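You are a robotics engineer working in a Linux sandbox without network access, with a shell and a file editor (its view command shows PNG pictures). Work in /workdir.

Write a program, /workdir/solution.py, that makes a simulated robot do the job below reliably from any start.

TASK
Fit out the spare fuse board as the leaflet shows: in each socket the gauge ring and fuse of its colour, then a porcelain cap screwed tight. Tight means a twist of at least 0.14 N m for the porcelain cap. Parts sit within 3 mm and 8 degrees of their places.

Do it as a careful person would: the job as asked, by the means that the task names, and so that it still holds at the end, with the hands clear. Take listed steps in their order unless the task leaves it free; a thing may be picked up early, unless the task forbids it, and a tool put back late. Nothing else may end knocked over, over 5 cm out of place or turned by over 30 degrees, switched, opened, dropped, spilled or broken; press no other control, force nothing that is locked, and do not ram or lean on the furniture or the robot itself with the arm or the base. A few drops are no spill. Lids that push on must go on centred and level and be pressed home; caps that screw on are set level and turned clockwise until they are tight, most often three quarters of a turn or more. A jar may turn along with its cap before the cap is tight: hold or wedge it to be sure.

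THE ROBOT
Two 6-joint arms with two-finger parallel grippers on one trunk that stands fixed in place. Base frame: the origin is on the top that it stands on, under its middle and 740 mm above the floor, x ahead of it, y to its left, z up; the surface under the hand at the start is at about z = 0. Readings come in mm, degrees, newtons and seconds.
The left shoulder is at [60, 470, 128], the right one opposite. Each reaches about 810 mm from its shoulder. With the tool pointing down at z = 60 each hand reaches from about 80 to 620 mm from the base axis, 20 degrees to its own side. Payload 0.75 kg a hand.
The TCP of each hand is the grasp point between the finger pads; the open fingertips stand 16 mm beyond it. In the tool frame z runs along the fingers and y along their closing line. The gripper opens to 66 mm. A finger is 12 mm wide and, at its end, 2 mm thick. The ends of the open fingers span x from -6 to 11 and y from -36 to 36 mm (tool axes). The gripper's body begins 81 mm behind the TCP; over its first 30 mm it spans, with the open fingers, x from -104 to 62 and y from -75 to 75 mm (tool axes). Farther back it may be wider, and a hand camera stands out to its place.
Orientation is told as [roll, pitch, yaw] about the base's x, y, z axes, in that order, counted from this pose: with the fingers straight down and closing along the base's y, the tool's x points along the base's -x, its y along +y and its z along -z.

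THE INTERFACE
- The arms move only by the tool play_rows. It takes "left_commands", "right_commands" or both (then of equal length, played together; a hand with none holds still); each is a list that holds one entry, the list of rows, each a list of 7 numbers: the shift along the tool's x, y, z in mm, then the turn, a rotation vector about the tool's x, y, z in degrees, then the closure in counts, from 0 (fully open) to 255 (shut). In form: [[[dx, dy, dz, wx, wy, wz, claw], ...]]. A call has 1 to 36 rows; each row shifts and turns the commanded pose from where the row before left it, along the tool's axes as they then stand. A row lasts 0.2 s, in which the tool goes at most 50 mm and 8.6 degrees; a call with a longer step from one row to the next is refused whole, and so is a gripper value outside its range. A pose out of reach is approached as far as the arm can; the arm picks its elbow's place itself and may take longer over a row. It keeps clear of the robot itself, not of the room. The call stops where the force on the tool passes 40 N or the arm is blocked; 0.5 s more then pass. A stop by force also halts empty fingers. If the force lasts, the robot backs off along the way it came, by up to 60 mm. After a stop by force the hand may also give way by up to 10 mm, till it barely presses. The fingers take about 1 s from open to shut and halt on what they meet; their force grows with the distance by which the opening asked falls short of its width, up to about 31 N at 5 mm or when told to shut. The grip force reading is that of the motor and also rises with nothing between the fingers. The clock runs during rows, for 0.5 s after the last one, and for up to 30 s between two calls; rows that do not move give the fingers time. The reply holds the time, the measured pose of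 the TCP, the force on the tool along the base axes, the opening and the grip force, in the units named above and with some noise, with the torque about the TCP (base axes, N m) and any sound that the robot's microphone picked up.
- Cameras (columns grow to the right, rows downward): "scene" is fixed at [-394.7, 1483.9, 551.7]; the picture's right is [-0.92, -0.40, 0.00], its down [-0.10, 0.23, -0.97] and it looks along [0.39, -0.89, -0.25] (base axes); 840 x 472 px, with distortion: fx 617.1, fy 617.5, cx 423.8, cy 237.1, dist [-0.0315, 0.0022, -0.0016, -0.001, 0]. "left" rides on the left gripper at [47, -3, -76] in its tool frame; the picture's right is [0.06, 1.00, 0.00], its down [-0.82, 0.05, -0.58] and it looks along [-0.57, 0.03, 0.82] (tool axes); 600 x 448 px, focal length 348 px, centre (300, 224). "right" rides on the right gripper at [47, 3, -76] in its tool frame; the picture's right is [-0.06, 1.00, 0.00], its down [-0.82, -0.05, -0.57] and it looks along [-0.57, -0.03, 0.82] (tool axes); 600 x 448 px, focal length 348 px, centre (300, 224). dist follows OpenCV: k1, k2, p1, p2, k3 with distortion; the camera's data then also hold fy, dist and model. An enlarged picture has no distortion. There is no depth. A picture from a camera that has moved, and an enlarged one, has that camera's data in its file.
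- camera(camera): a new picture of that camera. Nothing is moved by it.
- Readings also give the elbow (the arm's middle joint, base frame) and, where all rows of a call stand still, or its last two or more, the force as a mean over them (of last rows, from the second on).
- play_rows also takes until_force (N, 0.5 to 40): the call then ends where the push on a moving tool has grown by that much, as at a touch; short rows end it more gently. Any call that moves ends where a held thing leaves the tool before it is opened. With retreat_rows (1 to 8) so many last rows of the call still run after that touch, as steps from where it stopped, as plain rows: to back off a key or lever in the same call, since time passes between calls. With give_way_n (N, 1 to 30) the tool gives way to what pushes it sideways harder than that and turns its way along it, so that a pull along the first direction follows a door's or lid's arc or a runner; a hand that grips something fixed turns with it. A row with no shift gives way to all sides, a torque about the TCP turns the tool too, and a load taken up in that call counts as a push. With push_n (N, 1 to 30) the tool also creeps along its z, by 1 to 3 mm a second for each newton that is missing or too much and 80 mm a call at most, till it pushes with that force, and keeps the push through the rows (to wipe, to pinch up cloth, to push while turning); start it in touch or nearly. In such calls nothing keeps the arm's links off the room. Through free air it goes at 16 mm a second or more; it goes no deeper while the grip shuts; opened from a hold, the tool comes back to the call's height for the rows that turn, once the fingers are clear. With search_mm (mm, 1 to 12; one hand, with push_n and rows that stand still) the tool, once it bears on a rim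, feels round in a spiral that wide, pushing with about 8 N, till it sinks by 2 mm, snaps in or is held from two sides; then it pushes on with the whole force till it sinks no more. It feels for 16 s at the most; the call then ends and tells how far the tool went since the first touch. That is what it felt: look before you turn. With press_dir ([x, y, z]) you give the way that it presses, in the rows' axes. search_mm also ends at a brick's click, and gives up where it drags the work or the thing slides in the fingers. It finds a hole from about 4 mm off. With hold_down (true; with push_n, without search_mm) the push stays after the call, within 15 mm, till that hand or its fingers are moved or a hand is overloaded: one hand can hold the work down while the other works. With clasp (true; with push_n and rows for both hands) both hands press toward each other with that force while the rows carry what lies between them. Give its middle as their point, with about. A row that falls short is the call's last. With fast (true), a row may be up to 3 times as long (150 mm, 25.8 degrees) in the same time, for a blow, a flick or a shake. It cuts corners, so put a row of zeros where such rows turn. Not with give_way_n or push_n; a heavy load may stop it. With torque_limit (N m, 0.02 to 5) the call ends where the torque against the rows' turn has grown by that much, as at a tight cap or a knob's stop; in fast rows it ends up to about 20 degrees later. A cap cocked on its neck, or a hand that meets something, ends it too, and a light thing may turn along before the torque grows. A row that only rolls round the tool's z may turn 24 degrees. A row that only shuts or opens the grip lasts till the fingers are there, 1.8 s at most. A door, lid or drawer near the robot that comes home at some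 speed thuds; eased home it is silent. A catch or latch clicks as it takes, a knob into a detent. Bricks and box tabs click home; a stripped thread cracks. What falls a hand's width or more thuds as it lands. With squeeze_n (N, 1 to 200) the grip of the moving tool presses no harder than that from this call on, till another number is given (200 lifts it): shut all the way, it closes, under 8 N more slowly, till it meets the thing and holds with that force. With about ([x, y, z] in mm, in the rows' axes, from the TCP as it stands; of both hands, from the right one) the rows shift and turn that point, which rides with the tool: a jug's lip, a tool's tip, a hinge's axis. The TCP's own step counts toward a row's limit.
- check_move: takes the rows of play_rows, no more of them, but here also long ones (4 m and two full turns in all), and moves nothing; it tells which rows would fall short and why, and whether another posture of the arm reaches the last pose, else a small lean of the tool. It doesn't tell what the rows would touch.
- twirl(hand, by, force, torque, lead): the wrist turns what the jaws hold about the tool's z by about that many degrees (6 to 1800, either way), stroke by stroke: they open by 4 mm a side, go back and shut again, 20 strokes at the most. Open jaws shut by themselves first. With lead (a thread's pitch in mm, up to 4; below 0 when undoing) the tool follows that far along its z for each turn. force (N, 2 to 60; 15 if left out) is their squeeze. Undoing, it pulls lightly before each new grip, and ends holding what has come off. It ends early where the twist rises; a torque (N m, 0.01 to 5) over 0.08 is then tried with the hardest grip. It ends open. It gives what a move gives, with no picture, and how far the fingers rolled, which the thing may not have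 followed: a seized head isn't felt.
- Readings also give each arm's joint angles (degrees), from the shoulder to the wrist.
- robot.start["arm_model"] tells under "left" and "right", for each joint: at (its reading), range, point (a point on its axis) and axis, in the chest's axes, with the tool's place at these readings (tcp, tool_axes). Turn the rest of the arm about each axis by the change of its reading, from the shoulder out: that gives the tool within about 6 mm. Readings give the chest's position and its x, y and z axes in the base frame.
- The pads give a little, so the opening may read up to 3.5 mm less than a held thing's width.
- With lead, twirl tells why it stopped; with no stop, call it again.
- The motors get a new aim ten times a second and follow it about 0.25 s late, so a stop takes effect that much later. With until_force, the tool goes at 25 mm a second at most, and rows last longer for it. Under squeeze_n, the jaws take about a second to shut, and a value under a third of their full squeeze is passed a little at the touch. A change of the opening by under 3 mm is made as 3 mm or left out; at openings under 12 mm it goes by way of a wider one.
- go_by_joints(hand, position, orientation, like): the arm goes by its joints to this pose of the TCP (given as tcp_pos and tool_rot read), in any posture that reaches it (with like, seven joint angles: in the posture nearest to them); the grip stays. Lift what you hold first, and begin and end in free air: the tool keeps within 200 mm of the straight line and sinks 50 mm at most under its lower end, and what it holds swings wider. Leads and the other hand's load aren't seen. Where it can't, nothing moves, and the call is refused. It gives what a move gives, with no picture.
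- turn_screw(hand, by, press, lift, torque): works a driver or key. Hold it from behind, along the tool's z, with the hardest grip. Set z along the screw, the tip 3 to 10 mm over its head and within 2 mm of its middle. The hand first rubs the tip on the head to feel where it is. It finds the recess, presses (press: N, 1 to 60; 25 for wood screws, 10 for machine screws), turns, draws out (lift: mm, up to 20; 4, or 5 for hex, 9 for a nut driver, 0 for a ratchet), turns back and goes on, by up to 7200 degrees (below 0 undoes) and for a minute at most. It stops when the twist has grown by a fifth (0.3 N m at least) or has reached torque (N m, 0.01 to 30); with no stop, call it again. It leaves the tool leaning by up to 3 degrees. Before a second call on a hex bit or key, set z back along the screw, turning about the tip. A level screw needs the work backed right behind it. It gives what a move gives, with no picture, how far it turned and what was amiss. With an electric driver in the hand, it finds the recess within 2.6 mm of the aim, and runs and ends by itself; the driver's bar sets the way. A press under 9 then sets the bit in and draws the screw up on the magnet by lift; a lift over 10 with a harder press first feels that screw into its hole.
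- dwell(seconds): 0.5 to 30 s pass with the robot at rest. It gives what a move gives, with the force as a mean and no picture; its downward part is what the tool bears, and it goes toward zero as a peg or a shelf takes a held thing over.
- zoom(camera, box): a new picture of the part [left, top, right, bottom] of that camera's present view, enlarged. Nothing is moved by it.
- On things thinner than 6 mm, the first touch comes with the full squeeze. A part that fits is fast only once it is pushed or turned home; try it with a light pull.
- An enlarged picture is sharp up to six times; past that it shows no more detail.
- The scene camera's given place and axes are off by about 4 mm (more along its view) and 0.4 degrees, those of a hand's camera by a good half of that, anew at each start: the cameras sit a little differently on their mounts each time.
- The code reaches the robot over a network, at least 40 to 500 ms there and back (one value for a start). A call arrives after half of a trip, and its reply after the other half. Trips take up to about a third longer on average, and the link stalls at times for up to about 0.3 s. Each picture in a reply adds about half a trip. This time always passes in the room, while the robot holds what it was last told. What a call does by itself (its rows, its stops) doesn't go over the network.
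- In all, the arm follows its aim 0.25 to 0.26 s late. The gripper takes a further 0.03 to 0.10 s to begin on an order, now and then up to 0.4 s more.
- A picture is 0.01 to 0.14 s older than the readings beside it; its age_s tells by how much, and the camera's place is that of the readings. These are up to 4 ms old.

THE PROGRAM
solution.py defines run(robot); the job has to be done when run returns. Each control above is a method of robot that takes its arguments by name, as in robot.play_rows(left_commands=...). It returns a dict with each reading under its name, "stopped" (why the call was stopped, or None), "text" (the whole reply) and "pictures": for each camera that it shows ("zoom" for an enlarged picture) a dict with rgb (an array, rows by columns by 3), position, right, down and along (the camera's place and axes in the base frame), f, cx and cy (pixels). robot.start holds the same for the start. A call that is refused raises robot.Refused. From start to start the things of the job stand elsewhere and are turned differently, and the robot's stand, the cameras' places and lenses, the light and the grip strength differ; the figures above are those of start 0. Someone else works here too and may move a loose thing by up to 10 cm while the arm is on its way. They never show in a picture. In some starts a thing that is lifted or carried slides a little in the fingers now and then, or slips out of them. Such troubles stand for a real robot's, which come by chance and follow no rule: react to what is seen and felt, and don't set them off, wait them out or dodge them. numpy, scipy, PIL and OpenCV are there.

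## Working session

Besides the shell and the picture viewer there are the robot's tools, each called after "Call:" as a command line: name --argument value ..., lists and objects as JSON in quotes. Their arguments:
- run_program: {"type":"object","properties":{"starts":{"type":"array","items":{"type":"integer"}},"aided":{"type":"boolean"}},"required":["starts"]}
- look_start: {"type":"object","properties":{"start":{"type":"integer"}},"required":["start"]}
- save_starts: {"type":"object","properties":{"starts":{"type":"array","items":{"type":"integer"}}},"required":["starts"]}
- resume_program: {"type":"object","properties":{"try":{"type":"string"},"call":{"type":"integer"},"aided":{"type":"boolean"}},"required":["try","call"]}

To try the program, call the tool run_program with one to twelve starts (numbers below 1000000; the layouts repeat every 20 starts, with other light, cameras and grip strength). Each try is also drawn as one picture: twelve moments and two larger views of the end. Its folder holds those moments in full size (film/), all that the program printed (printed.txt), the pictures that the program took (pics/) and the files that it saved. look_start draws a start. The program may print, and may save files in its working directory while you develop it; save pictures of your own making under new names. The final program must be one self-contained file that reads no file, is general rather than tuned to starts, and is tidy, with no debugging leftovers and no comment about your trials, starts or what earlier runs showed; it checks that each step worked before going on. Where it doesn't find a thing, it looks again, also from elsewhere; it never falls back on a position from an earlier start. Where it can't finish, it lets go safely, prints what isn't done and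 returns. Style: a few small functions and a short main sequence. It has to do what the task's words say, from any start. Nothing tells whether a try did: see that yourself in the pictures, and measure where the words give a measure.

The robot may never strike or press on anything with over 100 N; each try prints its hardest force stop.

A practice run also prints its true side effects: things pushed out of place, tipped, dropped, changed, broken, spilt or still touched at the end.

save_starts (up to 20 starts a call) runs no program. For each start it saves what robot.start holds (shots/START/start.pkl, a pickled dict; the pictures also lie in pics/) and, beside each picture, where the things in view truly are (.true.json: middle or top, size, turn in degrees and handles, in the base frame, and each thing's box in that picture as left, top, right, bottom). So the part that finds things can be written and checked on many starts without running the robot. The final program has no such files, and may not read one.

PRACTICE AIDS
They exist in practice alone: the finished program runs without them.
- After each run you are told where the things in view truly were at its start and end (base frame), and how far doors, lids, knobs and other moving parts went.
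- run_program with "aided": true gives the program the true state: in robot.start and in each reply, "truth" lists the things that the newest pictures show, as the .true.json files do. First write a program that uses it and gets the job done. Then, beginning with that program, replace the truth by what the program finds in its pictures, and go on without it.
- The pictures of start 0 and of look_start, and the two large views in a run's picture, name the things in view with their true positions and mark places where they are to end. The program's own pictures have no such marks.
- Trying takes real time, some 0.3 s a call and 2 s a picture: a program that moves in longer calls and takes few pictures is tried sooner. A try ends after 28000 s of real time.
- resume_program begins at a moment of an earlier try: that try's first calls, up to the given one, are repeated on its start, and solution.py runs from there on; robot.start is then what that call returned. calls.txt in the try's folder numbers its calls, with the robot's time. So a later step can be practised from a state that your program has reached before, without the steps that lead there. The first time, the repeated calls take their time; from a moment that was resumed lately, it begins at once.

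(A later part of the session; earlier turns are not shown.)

View /workdir/dev/m_left0.png

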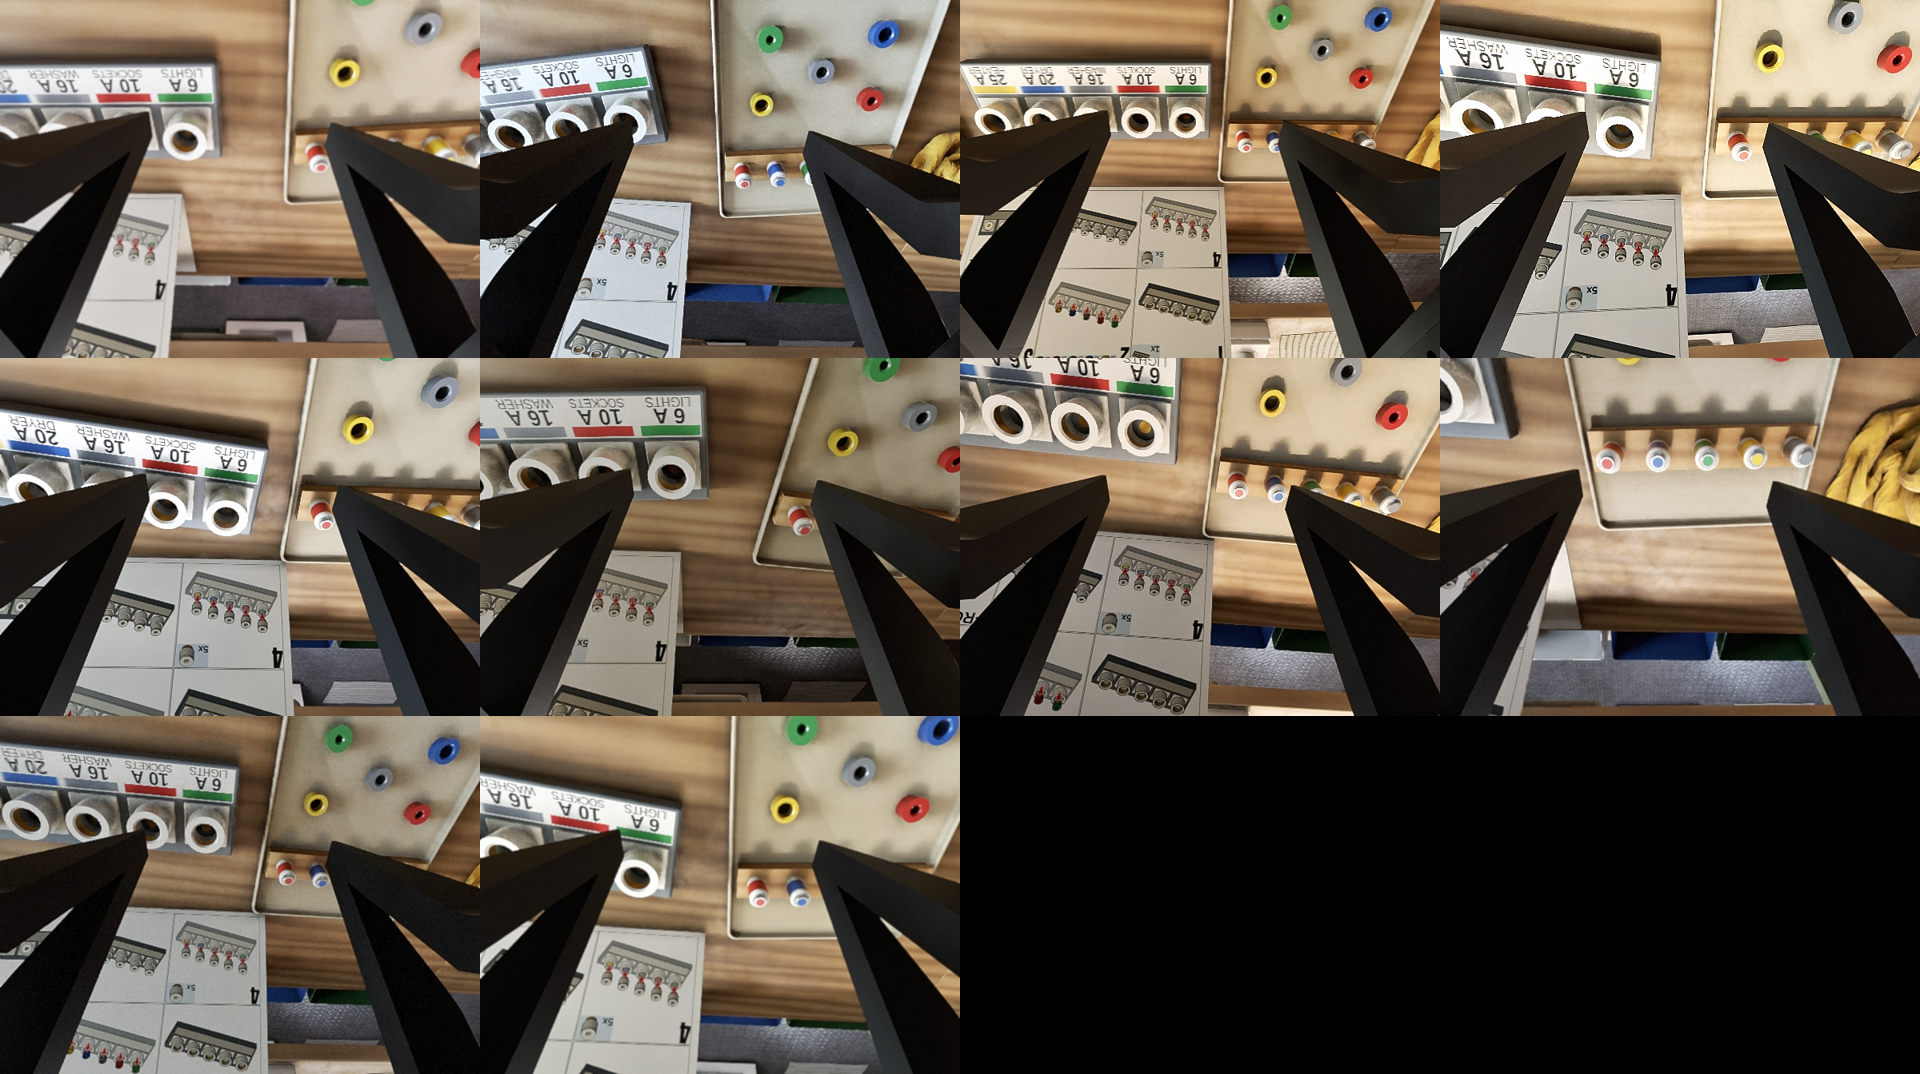

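View /workdir/dev/m_scene0.png

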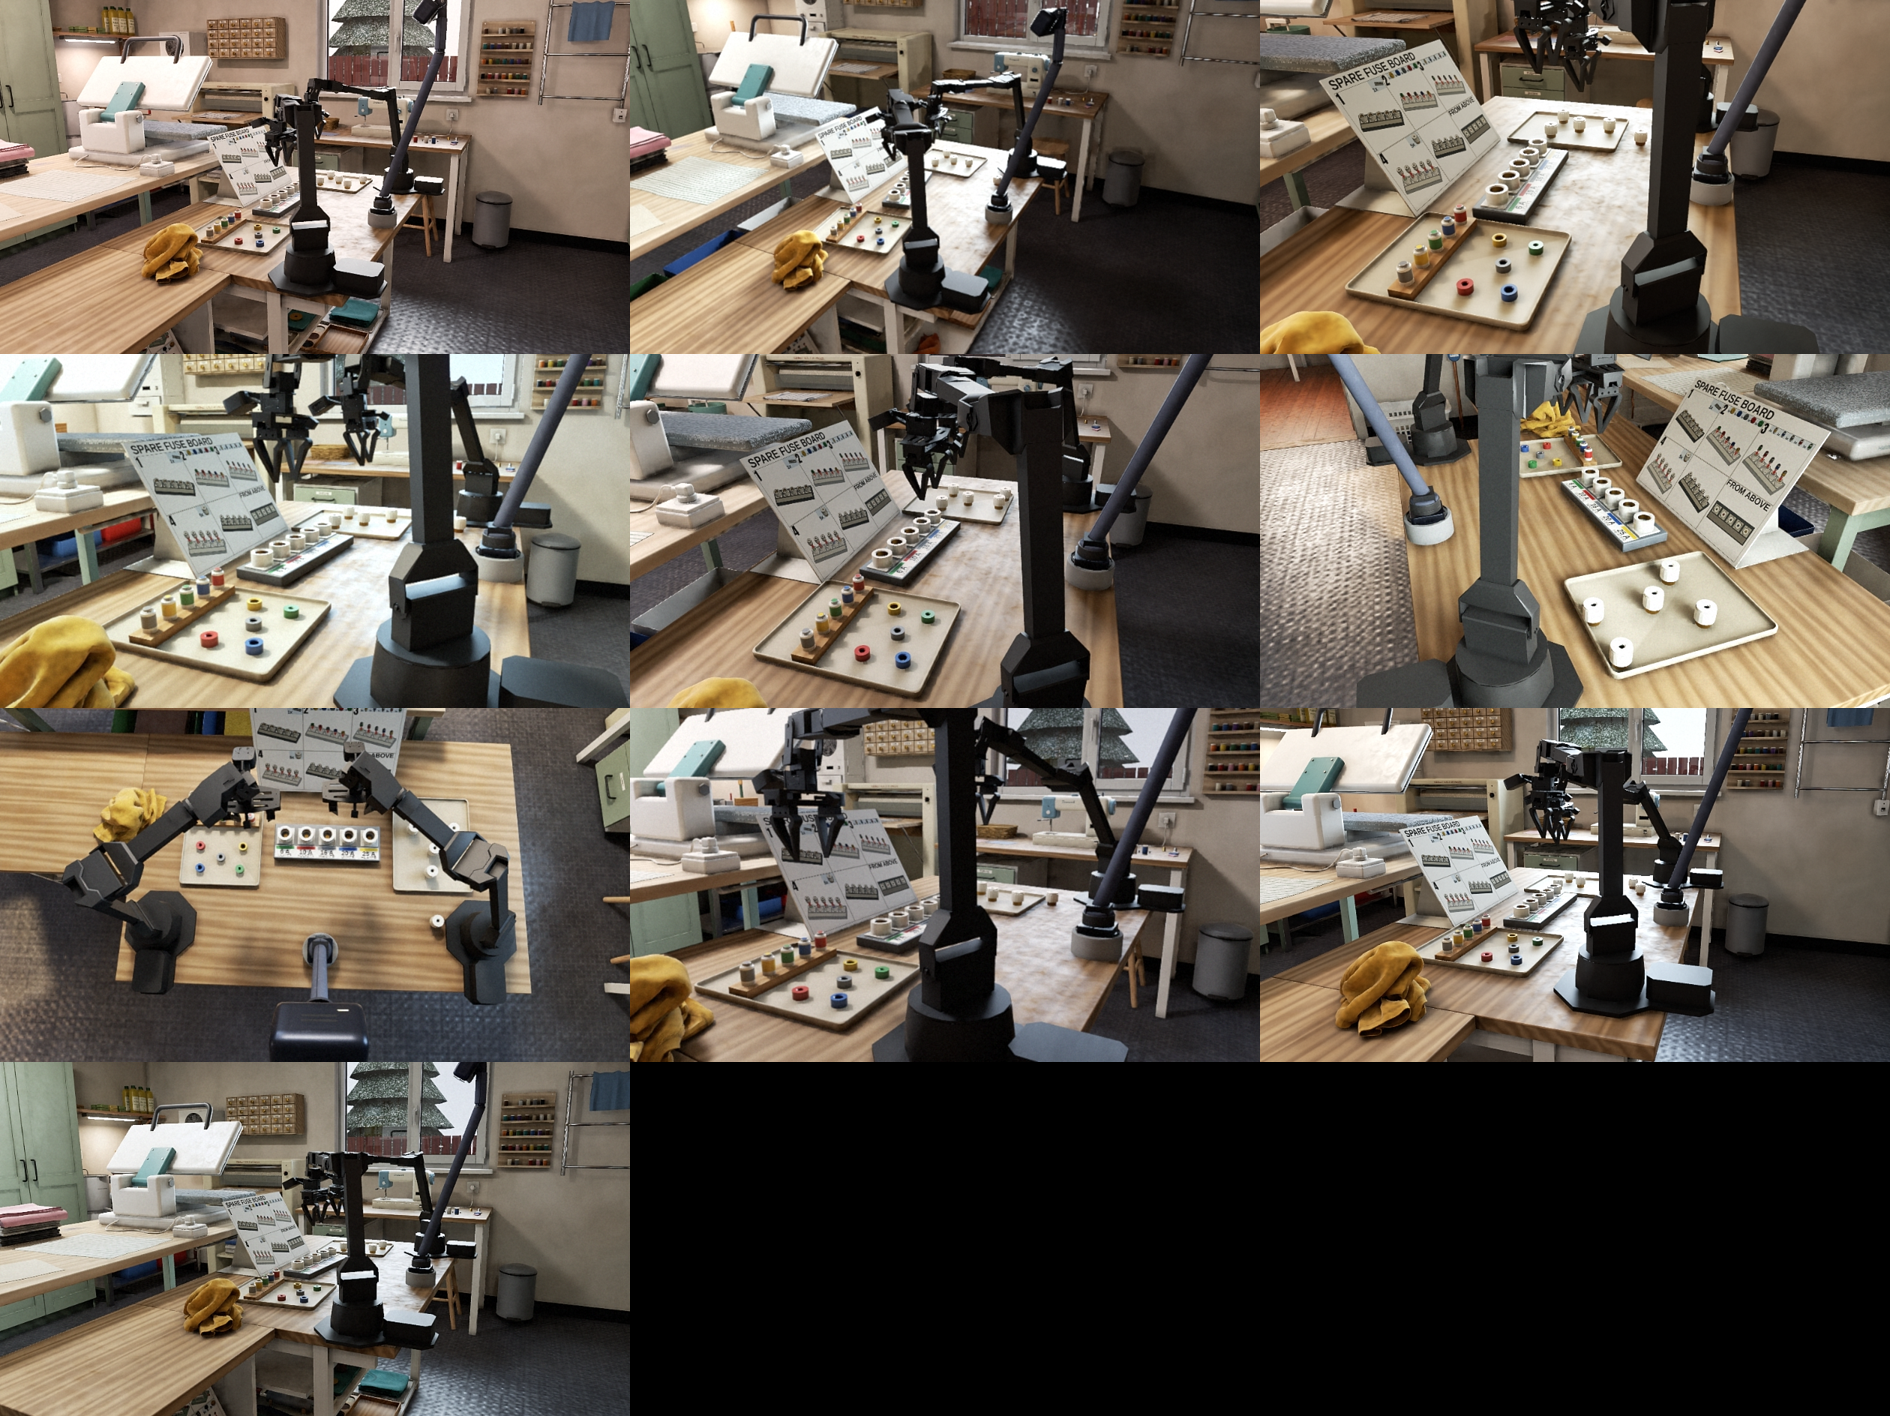

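```bash
cd /workdir; cat > solution.py <<'E'
import numpy as np, time
def run(robot):
    print([a for a in dir(robot) if not a.startswith('_')])
    print(robot.start.get('truth'))
    for box in ([500,20,760,290],[530,20,700,150],[620,70,760,200],[500,110,640,230],[570,150,720,270],[400,260,640,420],[380,140,550,270],[330,80,480,170]):
        r=robot.zoom(camera='scene',box=box)
    print(r['text'], {k:v for k,v in r['pictures']['zoom'].items() if k!='rgb'}, r['pictures']['zoom']['rgb'].shape)
    t=time.time()
    r=robot.play_rows(left_commands=[[[0,0,0,0,0,0,0]]])
    print(r.keys(), r['text'], r['pictures'].keys(), time.time()-t)
    r=robot.camera(camera='left')
    print(r.keys(), r['text'], r['pictures'].keys(), time.time()-t)
    r=robot.zoom(camera='left',box=[170,80,320,200])
    print(r['text'], {k:v for k,v in r['pictures']['zoom'].items() if k!='rgb'}, r['pictures']['zoom']['rgb'].shape)
    r=robot.zoom(camera='left',box=[350,70,550,240])
    r=robot.check_move(left_commands=[[[0,0,100,0,0,0,0],[0,-500,0,0,0,0,0]]])
    print(r)
E
```

```text
(no output)
```

Call:
run_program --starts '[5]' --aided true

```text
start 5: the program ran to its end; ended at 3 s after 13 calls; force stops 0; side effects: none; picture: runs/002_start5/film.png
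truly, at the start (base frame, mm): spare fuse board middle [403.0, -55.0, 27.0], turned -85.0 degrees; gauge ring middle [305.0, 254.0, 12.0], turned -94.0 degrees; fuse cartridge middle [464.0, 302.0, 32.0], turned -94.0 degrees; gauge ring middle [384.0, 373.0, 12.0], turned -94.0 degrees; fuse cartridge middle [457.0, 214.0, 32.0], turned -94.0 degrees; gauge ring middle [344.0, 311.0, 12.0], turned -94.0 degrees; fuse cartridge middle [471.0, 390.0, 32.0], turned -94.0 degrees; gauge ring middle [314.0, 374.0, 12.0], turned -94.0 degrees; fuse cartridge middle [461.0, 258.0, 32.0], turned -94.0 degrees; gauge ring middle [374.0, 244.0, 12.0], turned -94.0 degrees; fuse cartridge middle [467.0, 346.0, 32.0], turned -94.0 degrees; porcelain cap middle [228.0, -387.0, 24.0], turned -96.0 degrees; porcelain cap middle [232.0, -487.0, 24.0], turned -87.0 degrees; porcelain cap middle [335.0, -395.0, 24.0], turned -91.0 degrees; porcelain cap middle [402.0, -336.0, 24.0], turned -91.0 degrees; porcelain cap middle [399.0, -456.0, 24.0], turned -91.0 degrees
truly, at the end (base frame, mm): spare fuse board middle [403.0, -55.0, 27.0], turned -85.0 degrees; gauge ring middle [305.0, 254.0, 12.0], turned -94.0 degrees; fuse cartridge middle [464.0, 302.0, 32.0], turned -94.0 degrees; gauge ring middle [384.0, 373.0, 12.0], turned -94.0 degrees; fuse cartridge middle [457.0, 214.0, 32.0], turned -94.0 degrees; gauge ring middle [344.0, 311.0, 12.0], turned -94.0 degrees; fuse cartridge middle [471.0, 390.0, 32.0], turned -94.0 degrees; gauge ring middle [314.0, 374.0, 12.0], turned -94.0 degrees; fuse cartridge middle [461.0, 258.0, 32.0], turned -94.0 degrees; gauge ring middle [374.0, 244.0, 12.0], turned -94.0 degrees; fuse cartridge middle [467.0, 346.0, 32.0], turned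 -94.0 degrees; porcelain cap middle [228.0, -387.0, 24.0], turned -96.0 degrees; porcelain cap middle [232.0, -487.0, 24.0], turned -87.0 degrees; porcelain cap middle [335.0, -395.0, 24.0], turned -91.0 degrees; porcelain cap middle [402.0, -336.0, 24.0], turned -91.0 degrees; porcelain cap middle [399.0, -456.0, 24.0], turned -91.0 degrees
etched; short by 362.0 mm and 0.0 degrees; no clear posture reaches the last pose from here)', 'left hand would fall short': 'row 2 (row 2: the arm is stretched; short by 362.0 mm and 0.0 degrees; no clear posture reaches the last pose from here)', 'truth': [{'name': 'spare fuse board', 'centre': [403.0, -55.0, 27.0], 'size': [320.0, 110.0, 54.0], 'yaw': -85.0, 'tilt': 0, 'foot_top_z': [0.0, 54.0]}, {'name': 'gauge ring', 'centre': [305.0, 254.0, 12.0], 'size': [25.0, 25.0, 14.0], 'yaw': -94.0, 'tilt': 0, 'foot_top_z': [5.0, 19.0]}, {'name': 'fuse cartridge', 'centre': [464.0, 302.0, 32.0], 'size': [21.0, 21.0, 49.0], 'yaw': -94.0, 'tilt': 0, 'foot_top_z': [8.0, 57.0]}, {'name': 'gauge ring', 'centre': [384.0, 373.0, 12.0], 'size': [25.0, 25.0, 14.0], 'yaw': -94.0, 'tilt': 0, 'foot_top_z': [5.0, 19.0]}, {'name': 'fuse cartridge', 'centre': [457.0, 214.0, 32.0], 'size': [21.0, 21.0, 49.0], 'yaw': -94.0, 'tilt': 0, 'foot_top_z': [8.0, 57.0]}, {'name': 'gauge ring', 'centre': [344.0, 311.0, 12.0], 'size': [25.0, 25.0, 14.0], 'yaw': -94.0, 'tilt': 0, 'foot_top_z': [5.0, 19.0]}, {'name': 'fuse cartridge', 'centre': [471.0, 390.0, 32.0], 'size': [21.0, 21.0, 49.0], 'yaw': -94.0, 'tilt': 0, 'foot_top_z': [8.0, 57.0]}, {'name': 'gauge ring', 'centre': [314.0, 374.0, 12.0], 'size': [25.0, 25.0, 14.0], 'yaw': -94.0, 'tilt': 0, 'foot_top_z': [5.0, 19.0]}, {'name': 'fuse cartridge', 'centre': [461.0, 258.0, 32.0], 'size': [21.0, 21.0, 49.0], 'yaw':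 -94.0, 'tilt': 0, 'foot_top_z': [8.0, 57.0]}, {'name': 'gauge ring', 'centre': [374.0, 244.0, 12.0], 'size': [25.0, 25.0, 14.0], 'yaw': -94.0, 'tilt': 0, 'foot_top_z': [5.0, 19.0]}, {'name': 'fuse cartridge', 'centre': [467.0, 346.0, 32.0], 'size': [21.0, 21.0, 49.0], 'yaw': -94.0, 'tilt': 0, 'foot_top_z': [8.0, 57.0]}, {'name': 'porcelain cap', 'centre': [228.0, -387.0, 24.0], 'size': [34.0, 34.0, 38.0], 'yaw': -96.0, 'tilt': 0, 'foot_top_z': [5.0, 43.0]}, {'name': 'porcelain cap', 'centre': [232.0, -487.0, 24.0], 'size': [34.0, 34.0, 38.0], 'yaw': -87.0, 'tilt': 0, 'foot_top_z': [5.0, 43.0]}, {'name': 'porcelain cap', 'centre': [335.0, -395.0, 24.0], 'size': [34.0, 34.0, 38.0], 'yaw': -91.0, 'tilt': 0, 'foot_top_z': [5.0, 43.0]}, {'name': 'porcelain cap', 'centre': [402.0, -336.0, 24.0], 'size': [34.0, 34.0, 38.0], 'yaw': -91.0, 'tilt': 0, 'foot_top_z': [5.0, 43.0]}, {'name': 'porcelain cap', 'centre': [399.0, -456.0, 24.0], 'size': [34.0, 34.0, 38.0], 'yaw': -91.0, 'tilt': 0, 'foot_top_z': [5.0, 43.0]}], 'pictures': {}}
```

```bash
cd /workdir/runs/002_start5; ls -R .; cat calls.txt | cut -c1-200; cut -c1-900 printed.txt | grep -v "^\[{'name" | head -90
```

```text
.:
calls.txt
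film
film.png
pics
printed.txt
solution.py

./film:
00_0s.png
01_0s.png
02_0s.png
03_0s.png
04_0s.png
05_0s.png
06_3s.png
07_3s.png
08_3s.png
09_3s.png
10_3s.png
11_3s.png

./pics:
000_left.json
000_left.png
000_right.json
000_right.png
000_scene.json
000_scene.png
001_zoom.json
001_zoom.png
002_zoom.json
002_zoom.png
003_zoom.json
003_zoom.png
004_zoom.json
004_zoom.png
005_zoom.json
005_zoom.png
006_zoom.json
006_zoom.png
007_zoom.json
007_zoom.png
008_zoom.json
008_zoom.png
010_left.json
010_left.png
011_zoom.json
011_zoom.png
012_zoom.json
012_zoom.png
1 0.1 s zoom
2 0.3 s zoom
3 0.6 s zoom
4 0.8 s zoom
5 1.0 s zoom
6 1.2 s zoom
7 1.4 s zoom
8 1.6 s zoom
9 2.5 s play_rows
10 2.6 s camera
11 2.8 s zoom
12 3.0 s zoom
13 3.2 s check_move
['Refused', 'start']
5.27 times; it has an f, cx and cy of its own {'position': array([  -1.6, -920.4,  544.4]), 'right': array([ 0.937 , -0.3493,  0.    ]), 'down': array([-0.1852, -0.4968, -0.8479]), 'along': array([ 0.2962,  0.7944, -0.5302]), 'f': 3251.0, 'cx': 518.8, 'cy': 827.8, 'age_s': 0.098} (475, 840, 3)
dict_keys(['stopped', 'text', 'time', 'left_tcp_pos', 'left_tool_rot', 'left_ft_force', 'left_mean force', 'left_torque', 'left_grip_width', 'left_gripper_force', 'left_joint angles', 'left_elbow', 'right_tcp_pos', 'right_tool_rot', 'right_ft_force', 'right_mean force', 'right_torque', 'right_grip_width', 'right_gripper_force', 'right_joint angles', 'right_elbow', "left joints allow a turn about the tool's z of", 'chest position', 'chest axes', 'truth', 'pictures']) time: 2.5
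left_tcp_pos: [334.9, 108.7, 221.0]
left_tool_rot: [0.8, 0.6, -0.3]
left_ft_force: [0.4, 0.1, 0.2]
left_mean force: [0.31, -0.12, 0.25]
left_torque: [-0.08, 0.04, -0.02]
left_grip_width: 66.0
left_gripper_force: 0.0
left_joint angles: [52.7, 20.2, 0.0, 63.8, 0.0, 97.1, 52.4]
left_elbow: [157.0, 343.0, 389.0]
right_tcp_pos: [316.5, -156.5, 270.2]
right_tool_rot: [-0.7, 0.6, 0.3]
right_ft_force: [-1.5, -2.2, -2.5]
right_mean force: [-1.51, -2.19, -1.85]
right_torque: [0.12, 0.01, 0.05]
right_grip_width: 66.0
right_gripper_force: 0.0
right_joint angles: [50.7, 10.7, 0.0, 68.2, 0.0, 102.1, 50.4]
right_elbow: [131.9, -382.2, 412.0]
left joints allow a turn about the tool's z of: [220.0, -120.0]
chest position: [0.0, 0.0, 128.2]
chest axes: [[1.0, 0.0, 0.0], [0.0, 1.0, 0.0], [0.0, 0.0, 1.0]] dict_keys([]) 0.6723337173461914
dict_keys(['stopped', 'text', 'taken', 'truth', 'pictures']) taken dict_keys(['left']) 1.1537024974822998
3.73 times; it has an f, cx and cy of its own {'position': array([288.7, 105.4, 297.7]), 'right': array([-0.0553,  0.9984,  0.0163]), 'down': array([0.8232, 0.0363, 0.5666]), 'along': array([ 0.5651,  0.0449, -0.8238]), 'f': 1298.3, 'cx': 505.3, 'cy': 537.6, 'age_s': 0.034} (448, 600, 3)
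{'stopped': None, 'text': 'left hand would fall short: row 2 (row 2: the arm is stretched; short by 362.0 mm and 0.0 degrees; no clear posture reaches the last pose from here)', 'left hand would fall short': 'row 2 (row 2: the arm is stretched; short by 362.0 mm and 0.0 degrees; no clear posture reaches the last pose from here)', 'truth': [{'name': 'spare fuse board', 'centre': [403.0, -55.0, 27.0], 'size': [320.0, 110.0, 54.0], 'yaw': -85.0, 'tilt': 0, 'foot_top_z': [0.0, 54.0]}, {'name': 'gauge ring', 'centre': [305.0, 254.0, 12.0], 'size': [25.0, 25.0, 14.0], 'yaw': -94.0, 'tilt': 0, 'foot_top_z': [5.0, 19.0]}, {'name': 'fuse cartridge', 'centre': [464.0, 302.0, 32.0], 'size': [21.0, 21.0, 49.0], 'yaw': -94.0, 'tilt': 0, 'foot_top_z': [8.0, 57.0]}, {'name': 'gauge ring', 'centre': [384.0, 373.0, 12.0], 'size': [25.0, 25.0, 14.0], 'yaw': -94.0, 'tilt': 0, 'foot_top_z': [5.0, 19.0]}, {'
```

```bash
cd /workdir; cat > dev/mont.py <<'E'
import sys,glob
from PIL import Image, ImageDraw
def mont(files,out,nc=3,w=600,label=True):
    ims=[Image.open(f).convert('RGB') for f in files]
    h=max(int(im.size[1]*w/im.size[0]) for im in ims); h=min(h,w)
    M=Image.new('RGB',(w*nc,h*((len(ims)-1)//nc+1)))
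    for i,im in enumerate(ims):
        s=min(w/im.size[0],h/im.size[1]); im=im.resize((int(im.size[0]*s),int(im.size[1]*s)),Image.LANCZOS)
        if label: ImageDraw.Draw(im).text((3,3),files[i].split('/')[-1],fill=(255,0,255))
        M.paste(im,((i%nc)*w,(i//nc)*h))
    M.save(out)
if __name__=='__main__':
    mont(sys.argv[3:],'/workdir/dev/m.png',int(sys.argv[1]),int(sys.argv[2]))
E
python3 dev/mont.py 3 600 runs/002_start5/pics/00[1-7]_zoom.png runs/002_start5/pics/01[12]_zoom.png
```

```text
(no output)
```

View /workdir/dev/m.png

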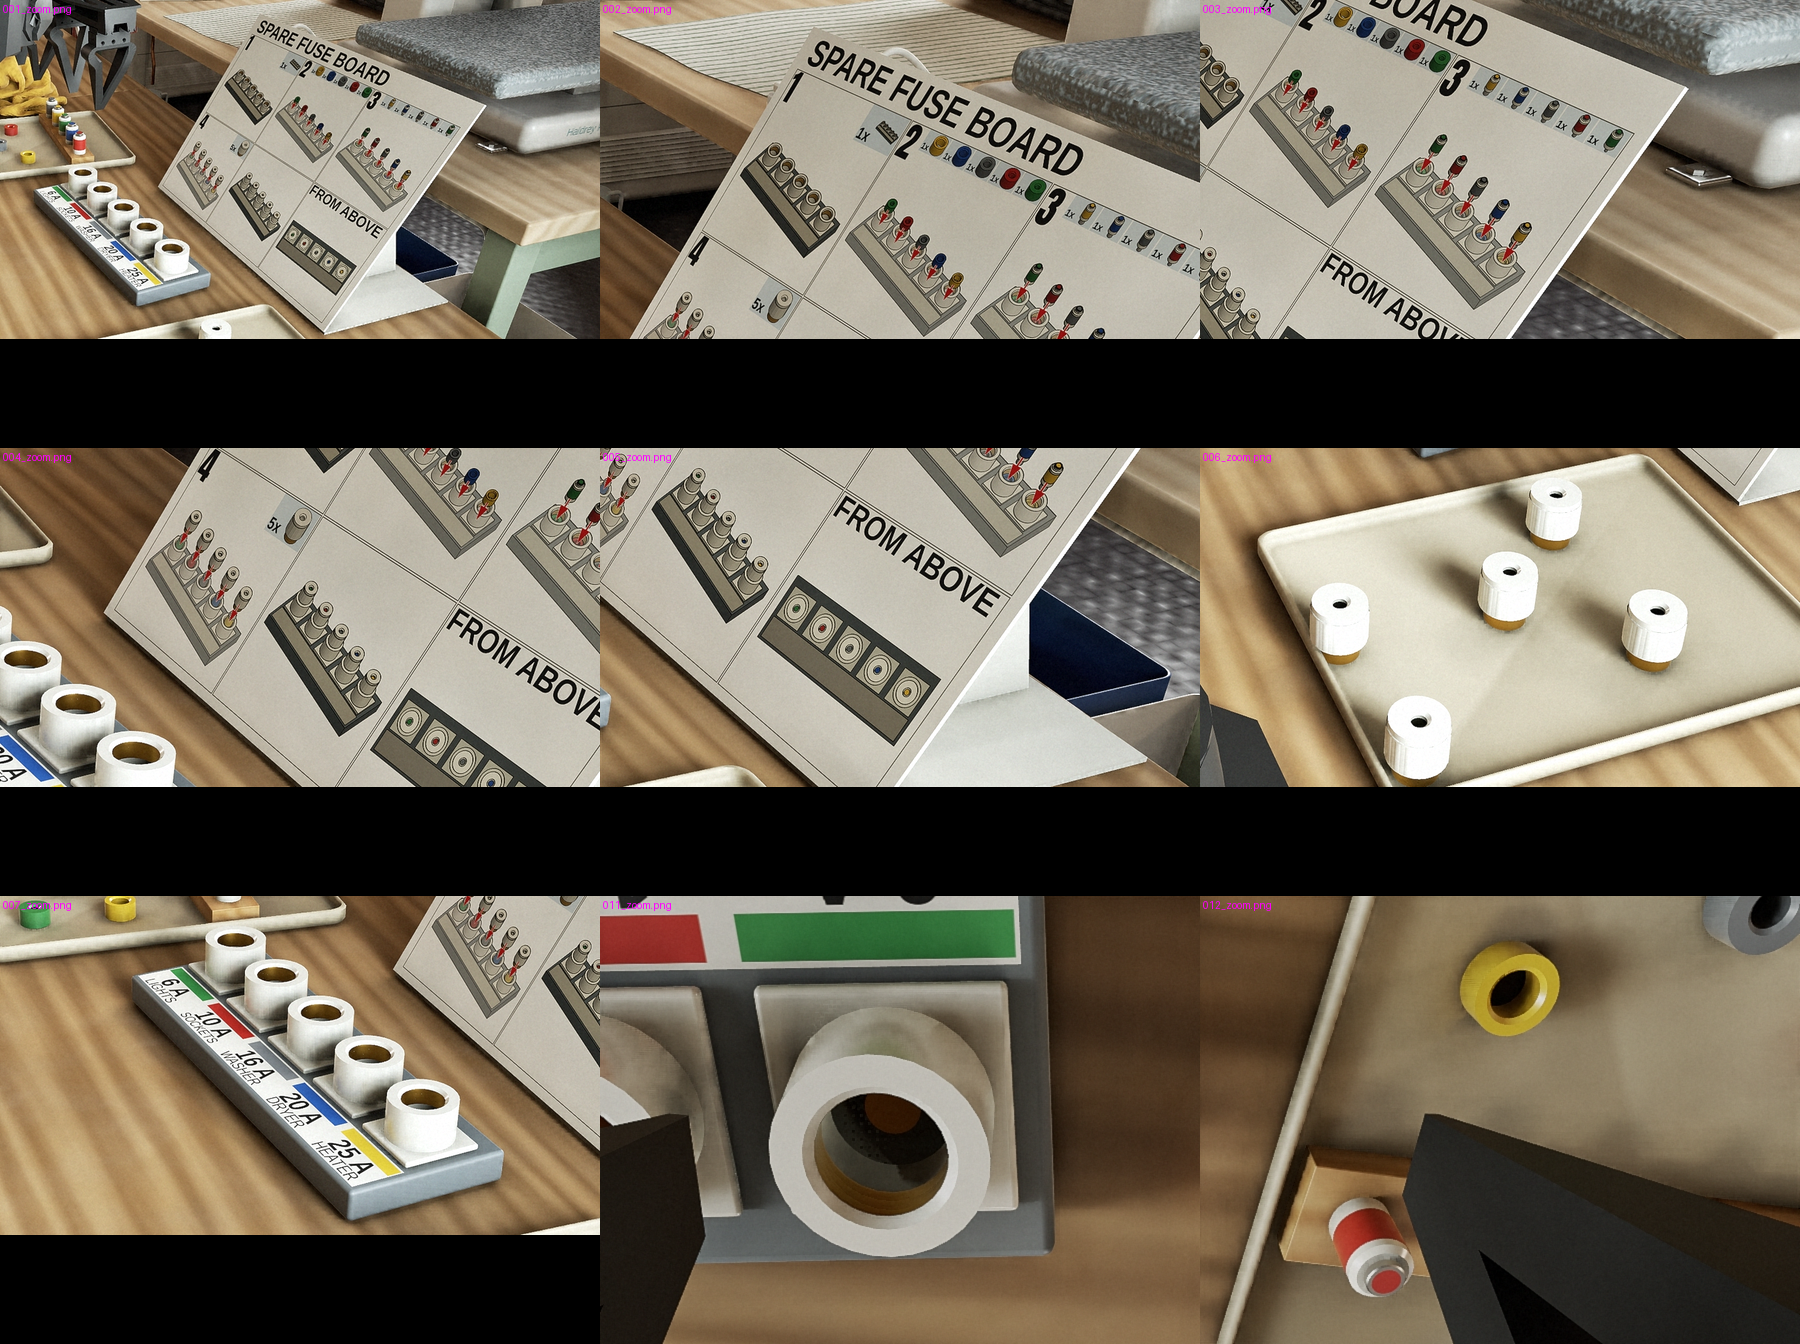

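```bash
cd /workdir; cat > dev/lib0.py <<'E'
import numpy as np, pickle, time
from scipy.spatial.transform import Rotation as Rot
DOWN=np.diag([-1.,1.,-1.])
def rpy(a): return Rot.from_euler('xyz',a,degrees=True).as_matrix()@DOWN
LOG=[]
def log(kind,r,**kw):
    d={k:v for k,v in r.items() if k not in('pictures','text','left','right','scene','zoom')}
    d['cams']={c:{k:v for k,v in p.items() if k!='rgb'} for c,p in r['pictures'].items()}
    d.update(kind=kind,n=len(LOG),**kw); LOG.append(d)
def dump(): pickle.dump(LOG,open('log.pkl','wb'))
class Arm:
    def __init__(s,robot,side):
        s.robot,s.side=robot,side; s.read(robot.start); s.cp=s.p.copy(); s.cR=s.R.copy(); s.claw=0
    def read(s,r):
        s.r=r; s.p=np.array(r[s.side+'_tcp_pos']); s.R=rpy(r[s.side+'_tool_rot']); s.q=np.array(r[s.side+'_joint angles']); s.w=r[s.side+'_grip_width']; s.f=np.array(r[s.side+'_ft_force'])
    def play(s,rows,tag='',**kw):
        r=s.robot.play_rows(**{s.side+'_commands':[[[float(x) for x in row] for row in rows]]},**kw)
        for row in rows:
            s.cp=s.cp+s.cR@np.array(row[:3],float); s.cR=s.cR@Rot.from_rotvec(np.array(row[3:6],float),degrees=True).as_matrix()
        s.read(r); log('play',r,side=s.side,cp=s.cp.copy(),cR=s.cR.copy(),tag=tag,rows=rows,kw=kw)
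        return r
    def rows_to(s,p,R,step=25,turn=6):
        p=np.array(p,float); w=Rot.from_matrix(s.cR.T@R).as_rotvec(degrees=True); d=p-s.cp
        n=int(max(1,np.ceil(np.linalg.norm(d)/step),np.ceil(np.linalg.norm(w)/turn)))
        rows=[];Rc=s.cR
        for i in range(n):
            rows.append([*(Rc.T@d/n),*(w/n),s.claw]); Rc=Rc@Rot.from_rotvec(w/n,degrees=True).as_matrix()
        return rows
    def go(s,p,R=None,tag='',step=25,hold=0,**kw):
        rows=s.rows_to(p,s.cR if R is None else R,step)+[[0,0,0,0,0,0,s.claw]]*hold
        for i in range(0,len(rows),36): r=s.play(rows[i:i+36],tag,**kw)
        return r
    def pic(s,tag='',cam=None):
        r=s.robot.camera(camera=cam or s.side); log('pic',r,side=s.side,tag=tag,p=s.p,R=s.R,q=s.q,w=s.w); return r['pictures'][cam or s.side]
    def zoom(s,box,tag='',cam=None):
        r=s.robot.zoom(camera=cam or s.side,box=[int(b) for b in box]); log('zoom',r,side=s.side,tag=tag,p=s.p,R=s.R,q=s.q,w=s.w); return r['pictures']['zoom']
E
cat > dev/t1.py <<'E'
def run(robot):
    log('start',robot.start)
    try:
        L=Arm(robot,'left'); Rr=Arm(robot,'right')
        Rr.go([300,-380,230],rpy([0,0,0]),'away'); Rr.pic()
        for i in range(2): L.go(L.cp,tag='zero')
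        L.go([410,0,130],rpy([0,0,0]),'go'); L.pic()
        for i in range(3): L.go(L.cp,tag='zero')
        for ax in range(3):
            for sg,n in((1,8),(-1,16),(1,8)):
                for i in range(n):
                    L.go(L.cp+np.eye(3)[ax]*sg*1.0,tag=f'ax{ax}')
                    if i%4==3: L.pic()
    finally: dump()
E
cat dev/lib0.py dev/t1.py > solution.py
cat > dev/show.py <<'E'
import sys,pickle,glob,numpy as np
from scipy.spatial.transform import Rotation as Rot
np.set_printoptions(precision=1,suppress=True,linewidth=200,floatmode='fixed')
f=glob.glob(f'/workdir/runs/{sys.argv[1]}*/**/log.pkl',recursive=True)[0]
a,b=(int(sys.argv[2]),int(sys.argv[3])) if len(sys.argv)>2 else (0,9999)
def F(v,p=1): return ' '.join(f'{x:.{p}f}' for x in v)
for d in pickle.load(open(f,'rb'))[a:b]:
    if d['kind']=='play':
        s=d['side']; print(d['n'],s[0],d['tag'],'c',F(d['cp']),'|p',F(d[s+'_tcp_pos']),'|r',F(d[s+'_tool_rot']),'|q',F(np.delete(d[s+'_joint angles'],2)),'|f',F(d[s+'_ft_force'],0),d['stopped'] or '')
E
```

```text
(no output)
```

Call:
run_program --starts '[0]'

```text
start 0: the program ran to its end; ended at 108 s after 129 calls; force stops 0; side effects: none; picture: runs/003_start0/film.png
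truly, at the start (base frame, mm): spare fuse board middle [405.0, -56.0, 27.0], turned -89.0 degrees; gauge ring middle [289.0, 231.0, 12.0], turned -86.0 degrees; fuse cartridge middle [439.0, 302.0, 32.0], turned -86.0 degrees; gauge ring middle [349.0, 360.0, 12.0], turned -86.0 degrees; fuse cartridge middle [445.0, 214.0, 32.0], turned -86.0 degrees; gauge ring middle [319.0, 293.0, 12.0], turned -86.0 degrees; fuse cartridge middle [432.0, 390.0, 32.0], turned -86.0 degrees; gauge ring middle [280.0, 350.0, 12.0], turned -86.0 degrees; fuse cartridge middle [442.0, 258.0, 32.0], turned -86.0 degrees; gauge ring middle [359.0, 231.0, 12.0], turned -86.0 degrees; fuse cartridge middle [436.0, 346.0, 32.0], turned -86.0 degrees; porcelain cap middle [259.0, -363.0, 24.0], turned -91.0 degrees; porcelain cap middle [222.0, -465.0, 24.0], turned -82.0 degrees; porcelain cap middle [322.0, -424.0, 24.0], turned -91.0 degrees; porcelain cap middle [389.0, -365.0, 24.0], turned -91.0 degrees; porcelain cap middle [386.0, -485.0, 24.0], turned -91.0 degrees
truly, at the end (base frame, mm): spare fuse board middle [405.0, -56.0, 27.0], turned -89.0 degrees; gauge ring middle [289.0, 231.0, 12.0], turned -86.0 degrees; fuse cartridge middle [439.0, 302.0, 32.0], turned -86.0 degrees; gauge ring middle [349.0, 360.0, 12.0], turned -86.0 degrees; fuse cartridge middle [445.0, 214.0, 32.0], turned -86.0 degrees; gauge ring middle [319.0, 293.0, 12.0], turned -86.0 degrees; fuse cartridge middle [432.0, 390.0, 32.0], turned -86.0 degrees; gauge ring middle [280.0, 350.0, 12.0], turned -86.0 degrees; fuse cartridge middle [442.0, 258.0, 32.0], turned -86.0 degrees; gauge ring middle [359.0, 231.0, 12.0], turned -86.0 degrees; fuse cartridge middle [436.0, 346.0, 32.0], turned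 -86.0 degrees; porcelain cap middle [259.0, -363.0, 24.0], turned -91.0 degrees; porcelain cap middle [222.0, -465.0, 24.0], turned -82.0 degrees; porcelain cap middle [322.0, -424.0, 24.0], turned -91.0 degrees; porcelain cap middle [389.0, -365.0, 24.0], turned -91.0 degrees; porcelain cap middle [386.0, -485.0, 24.0], turned -91.0 degrees
```

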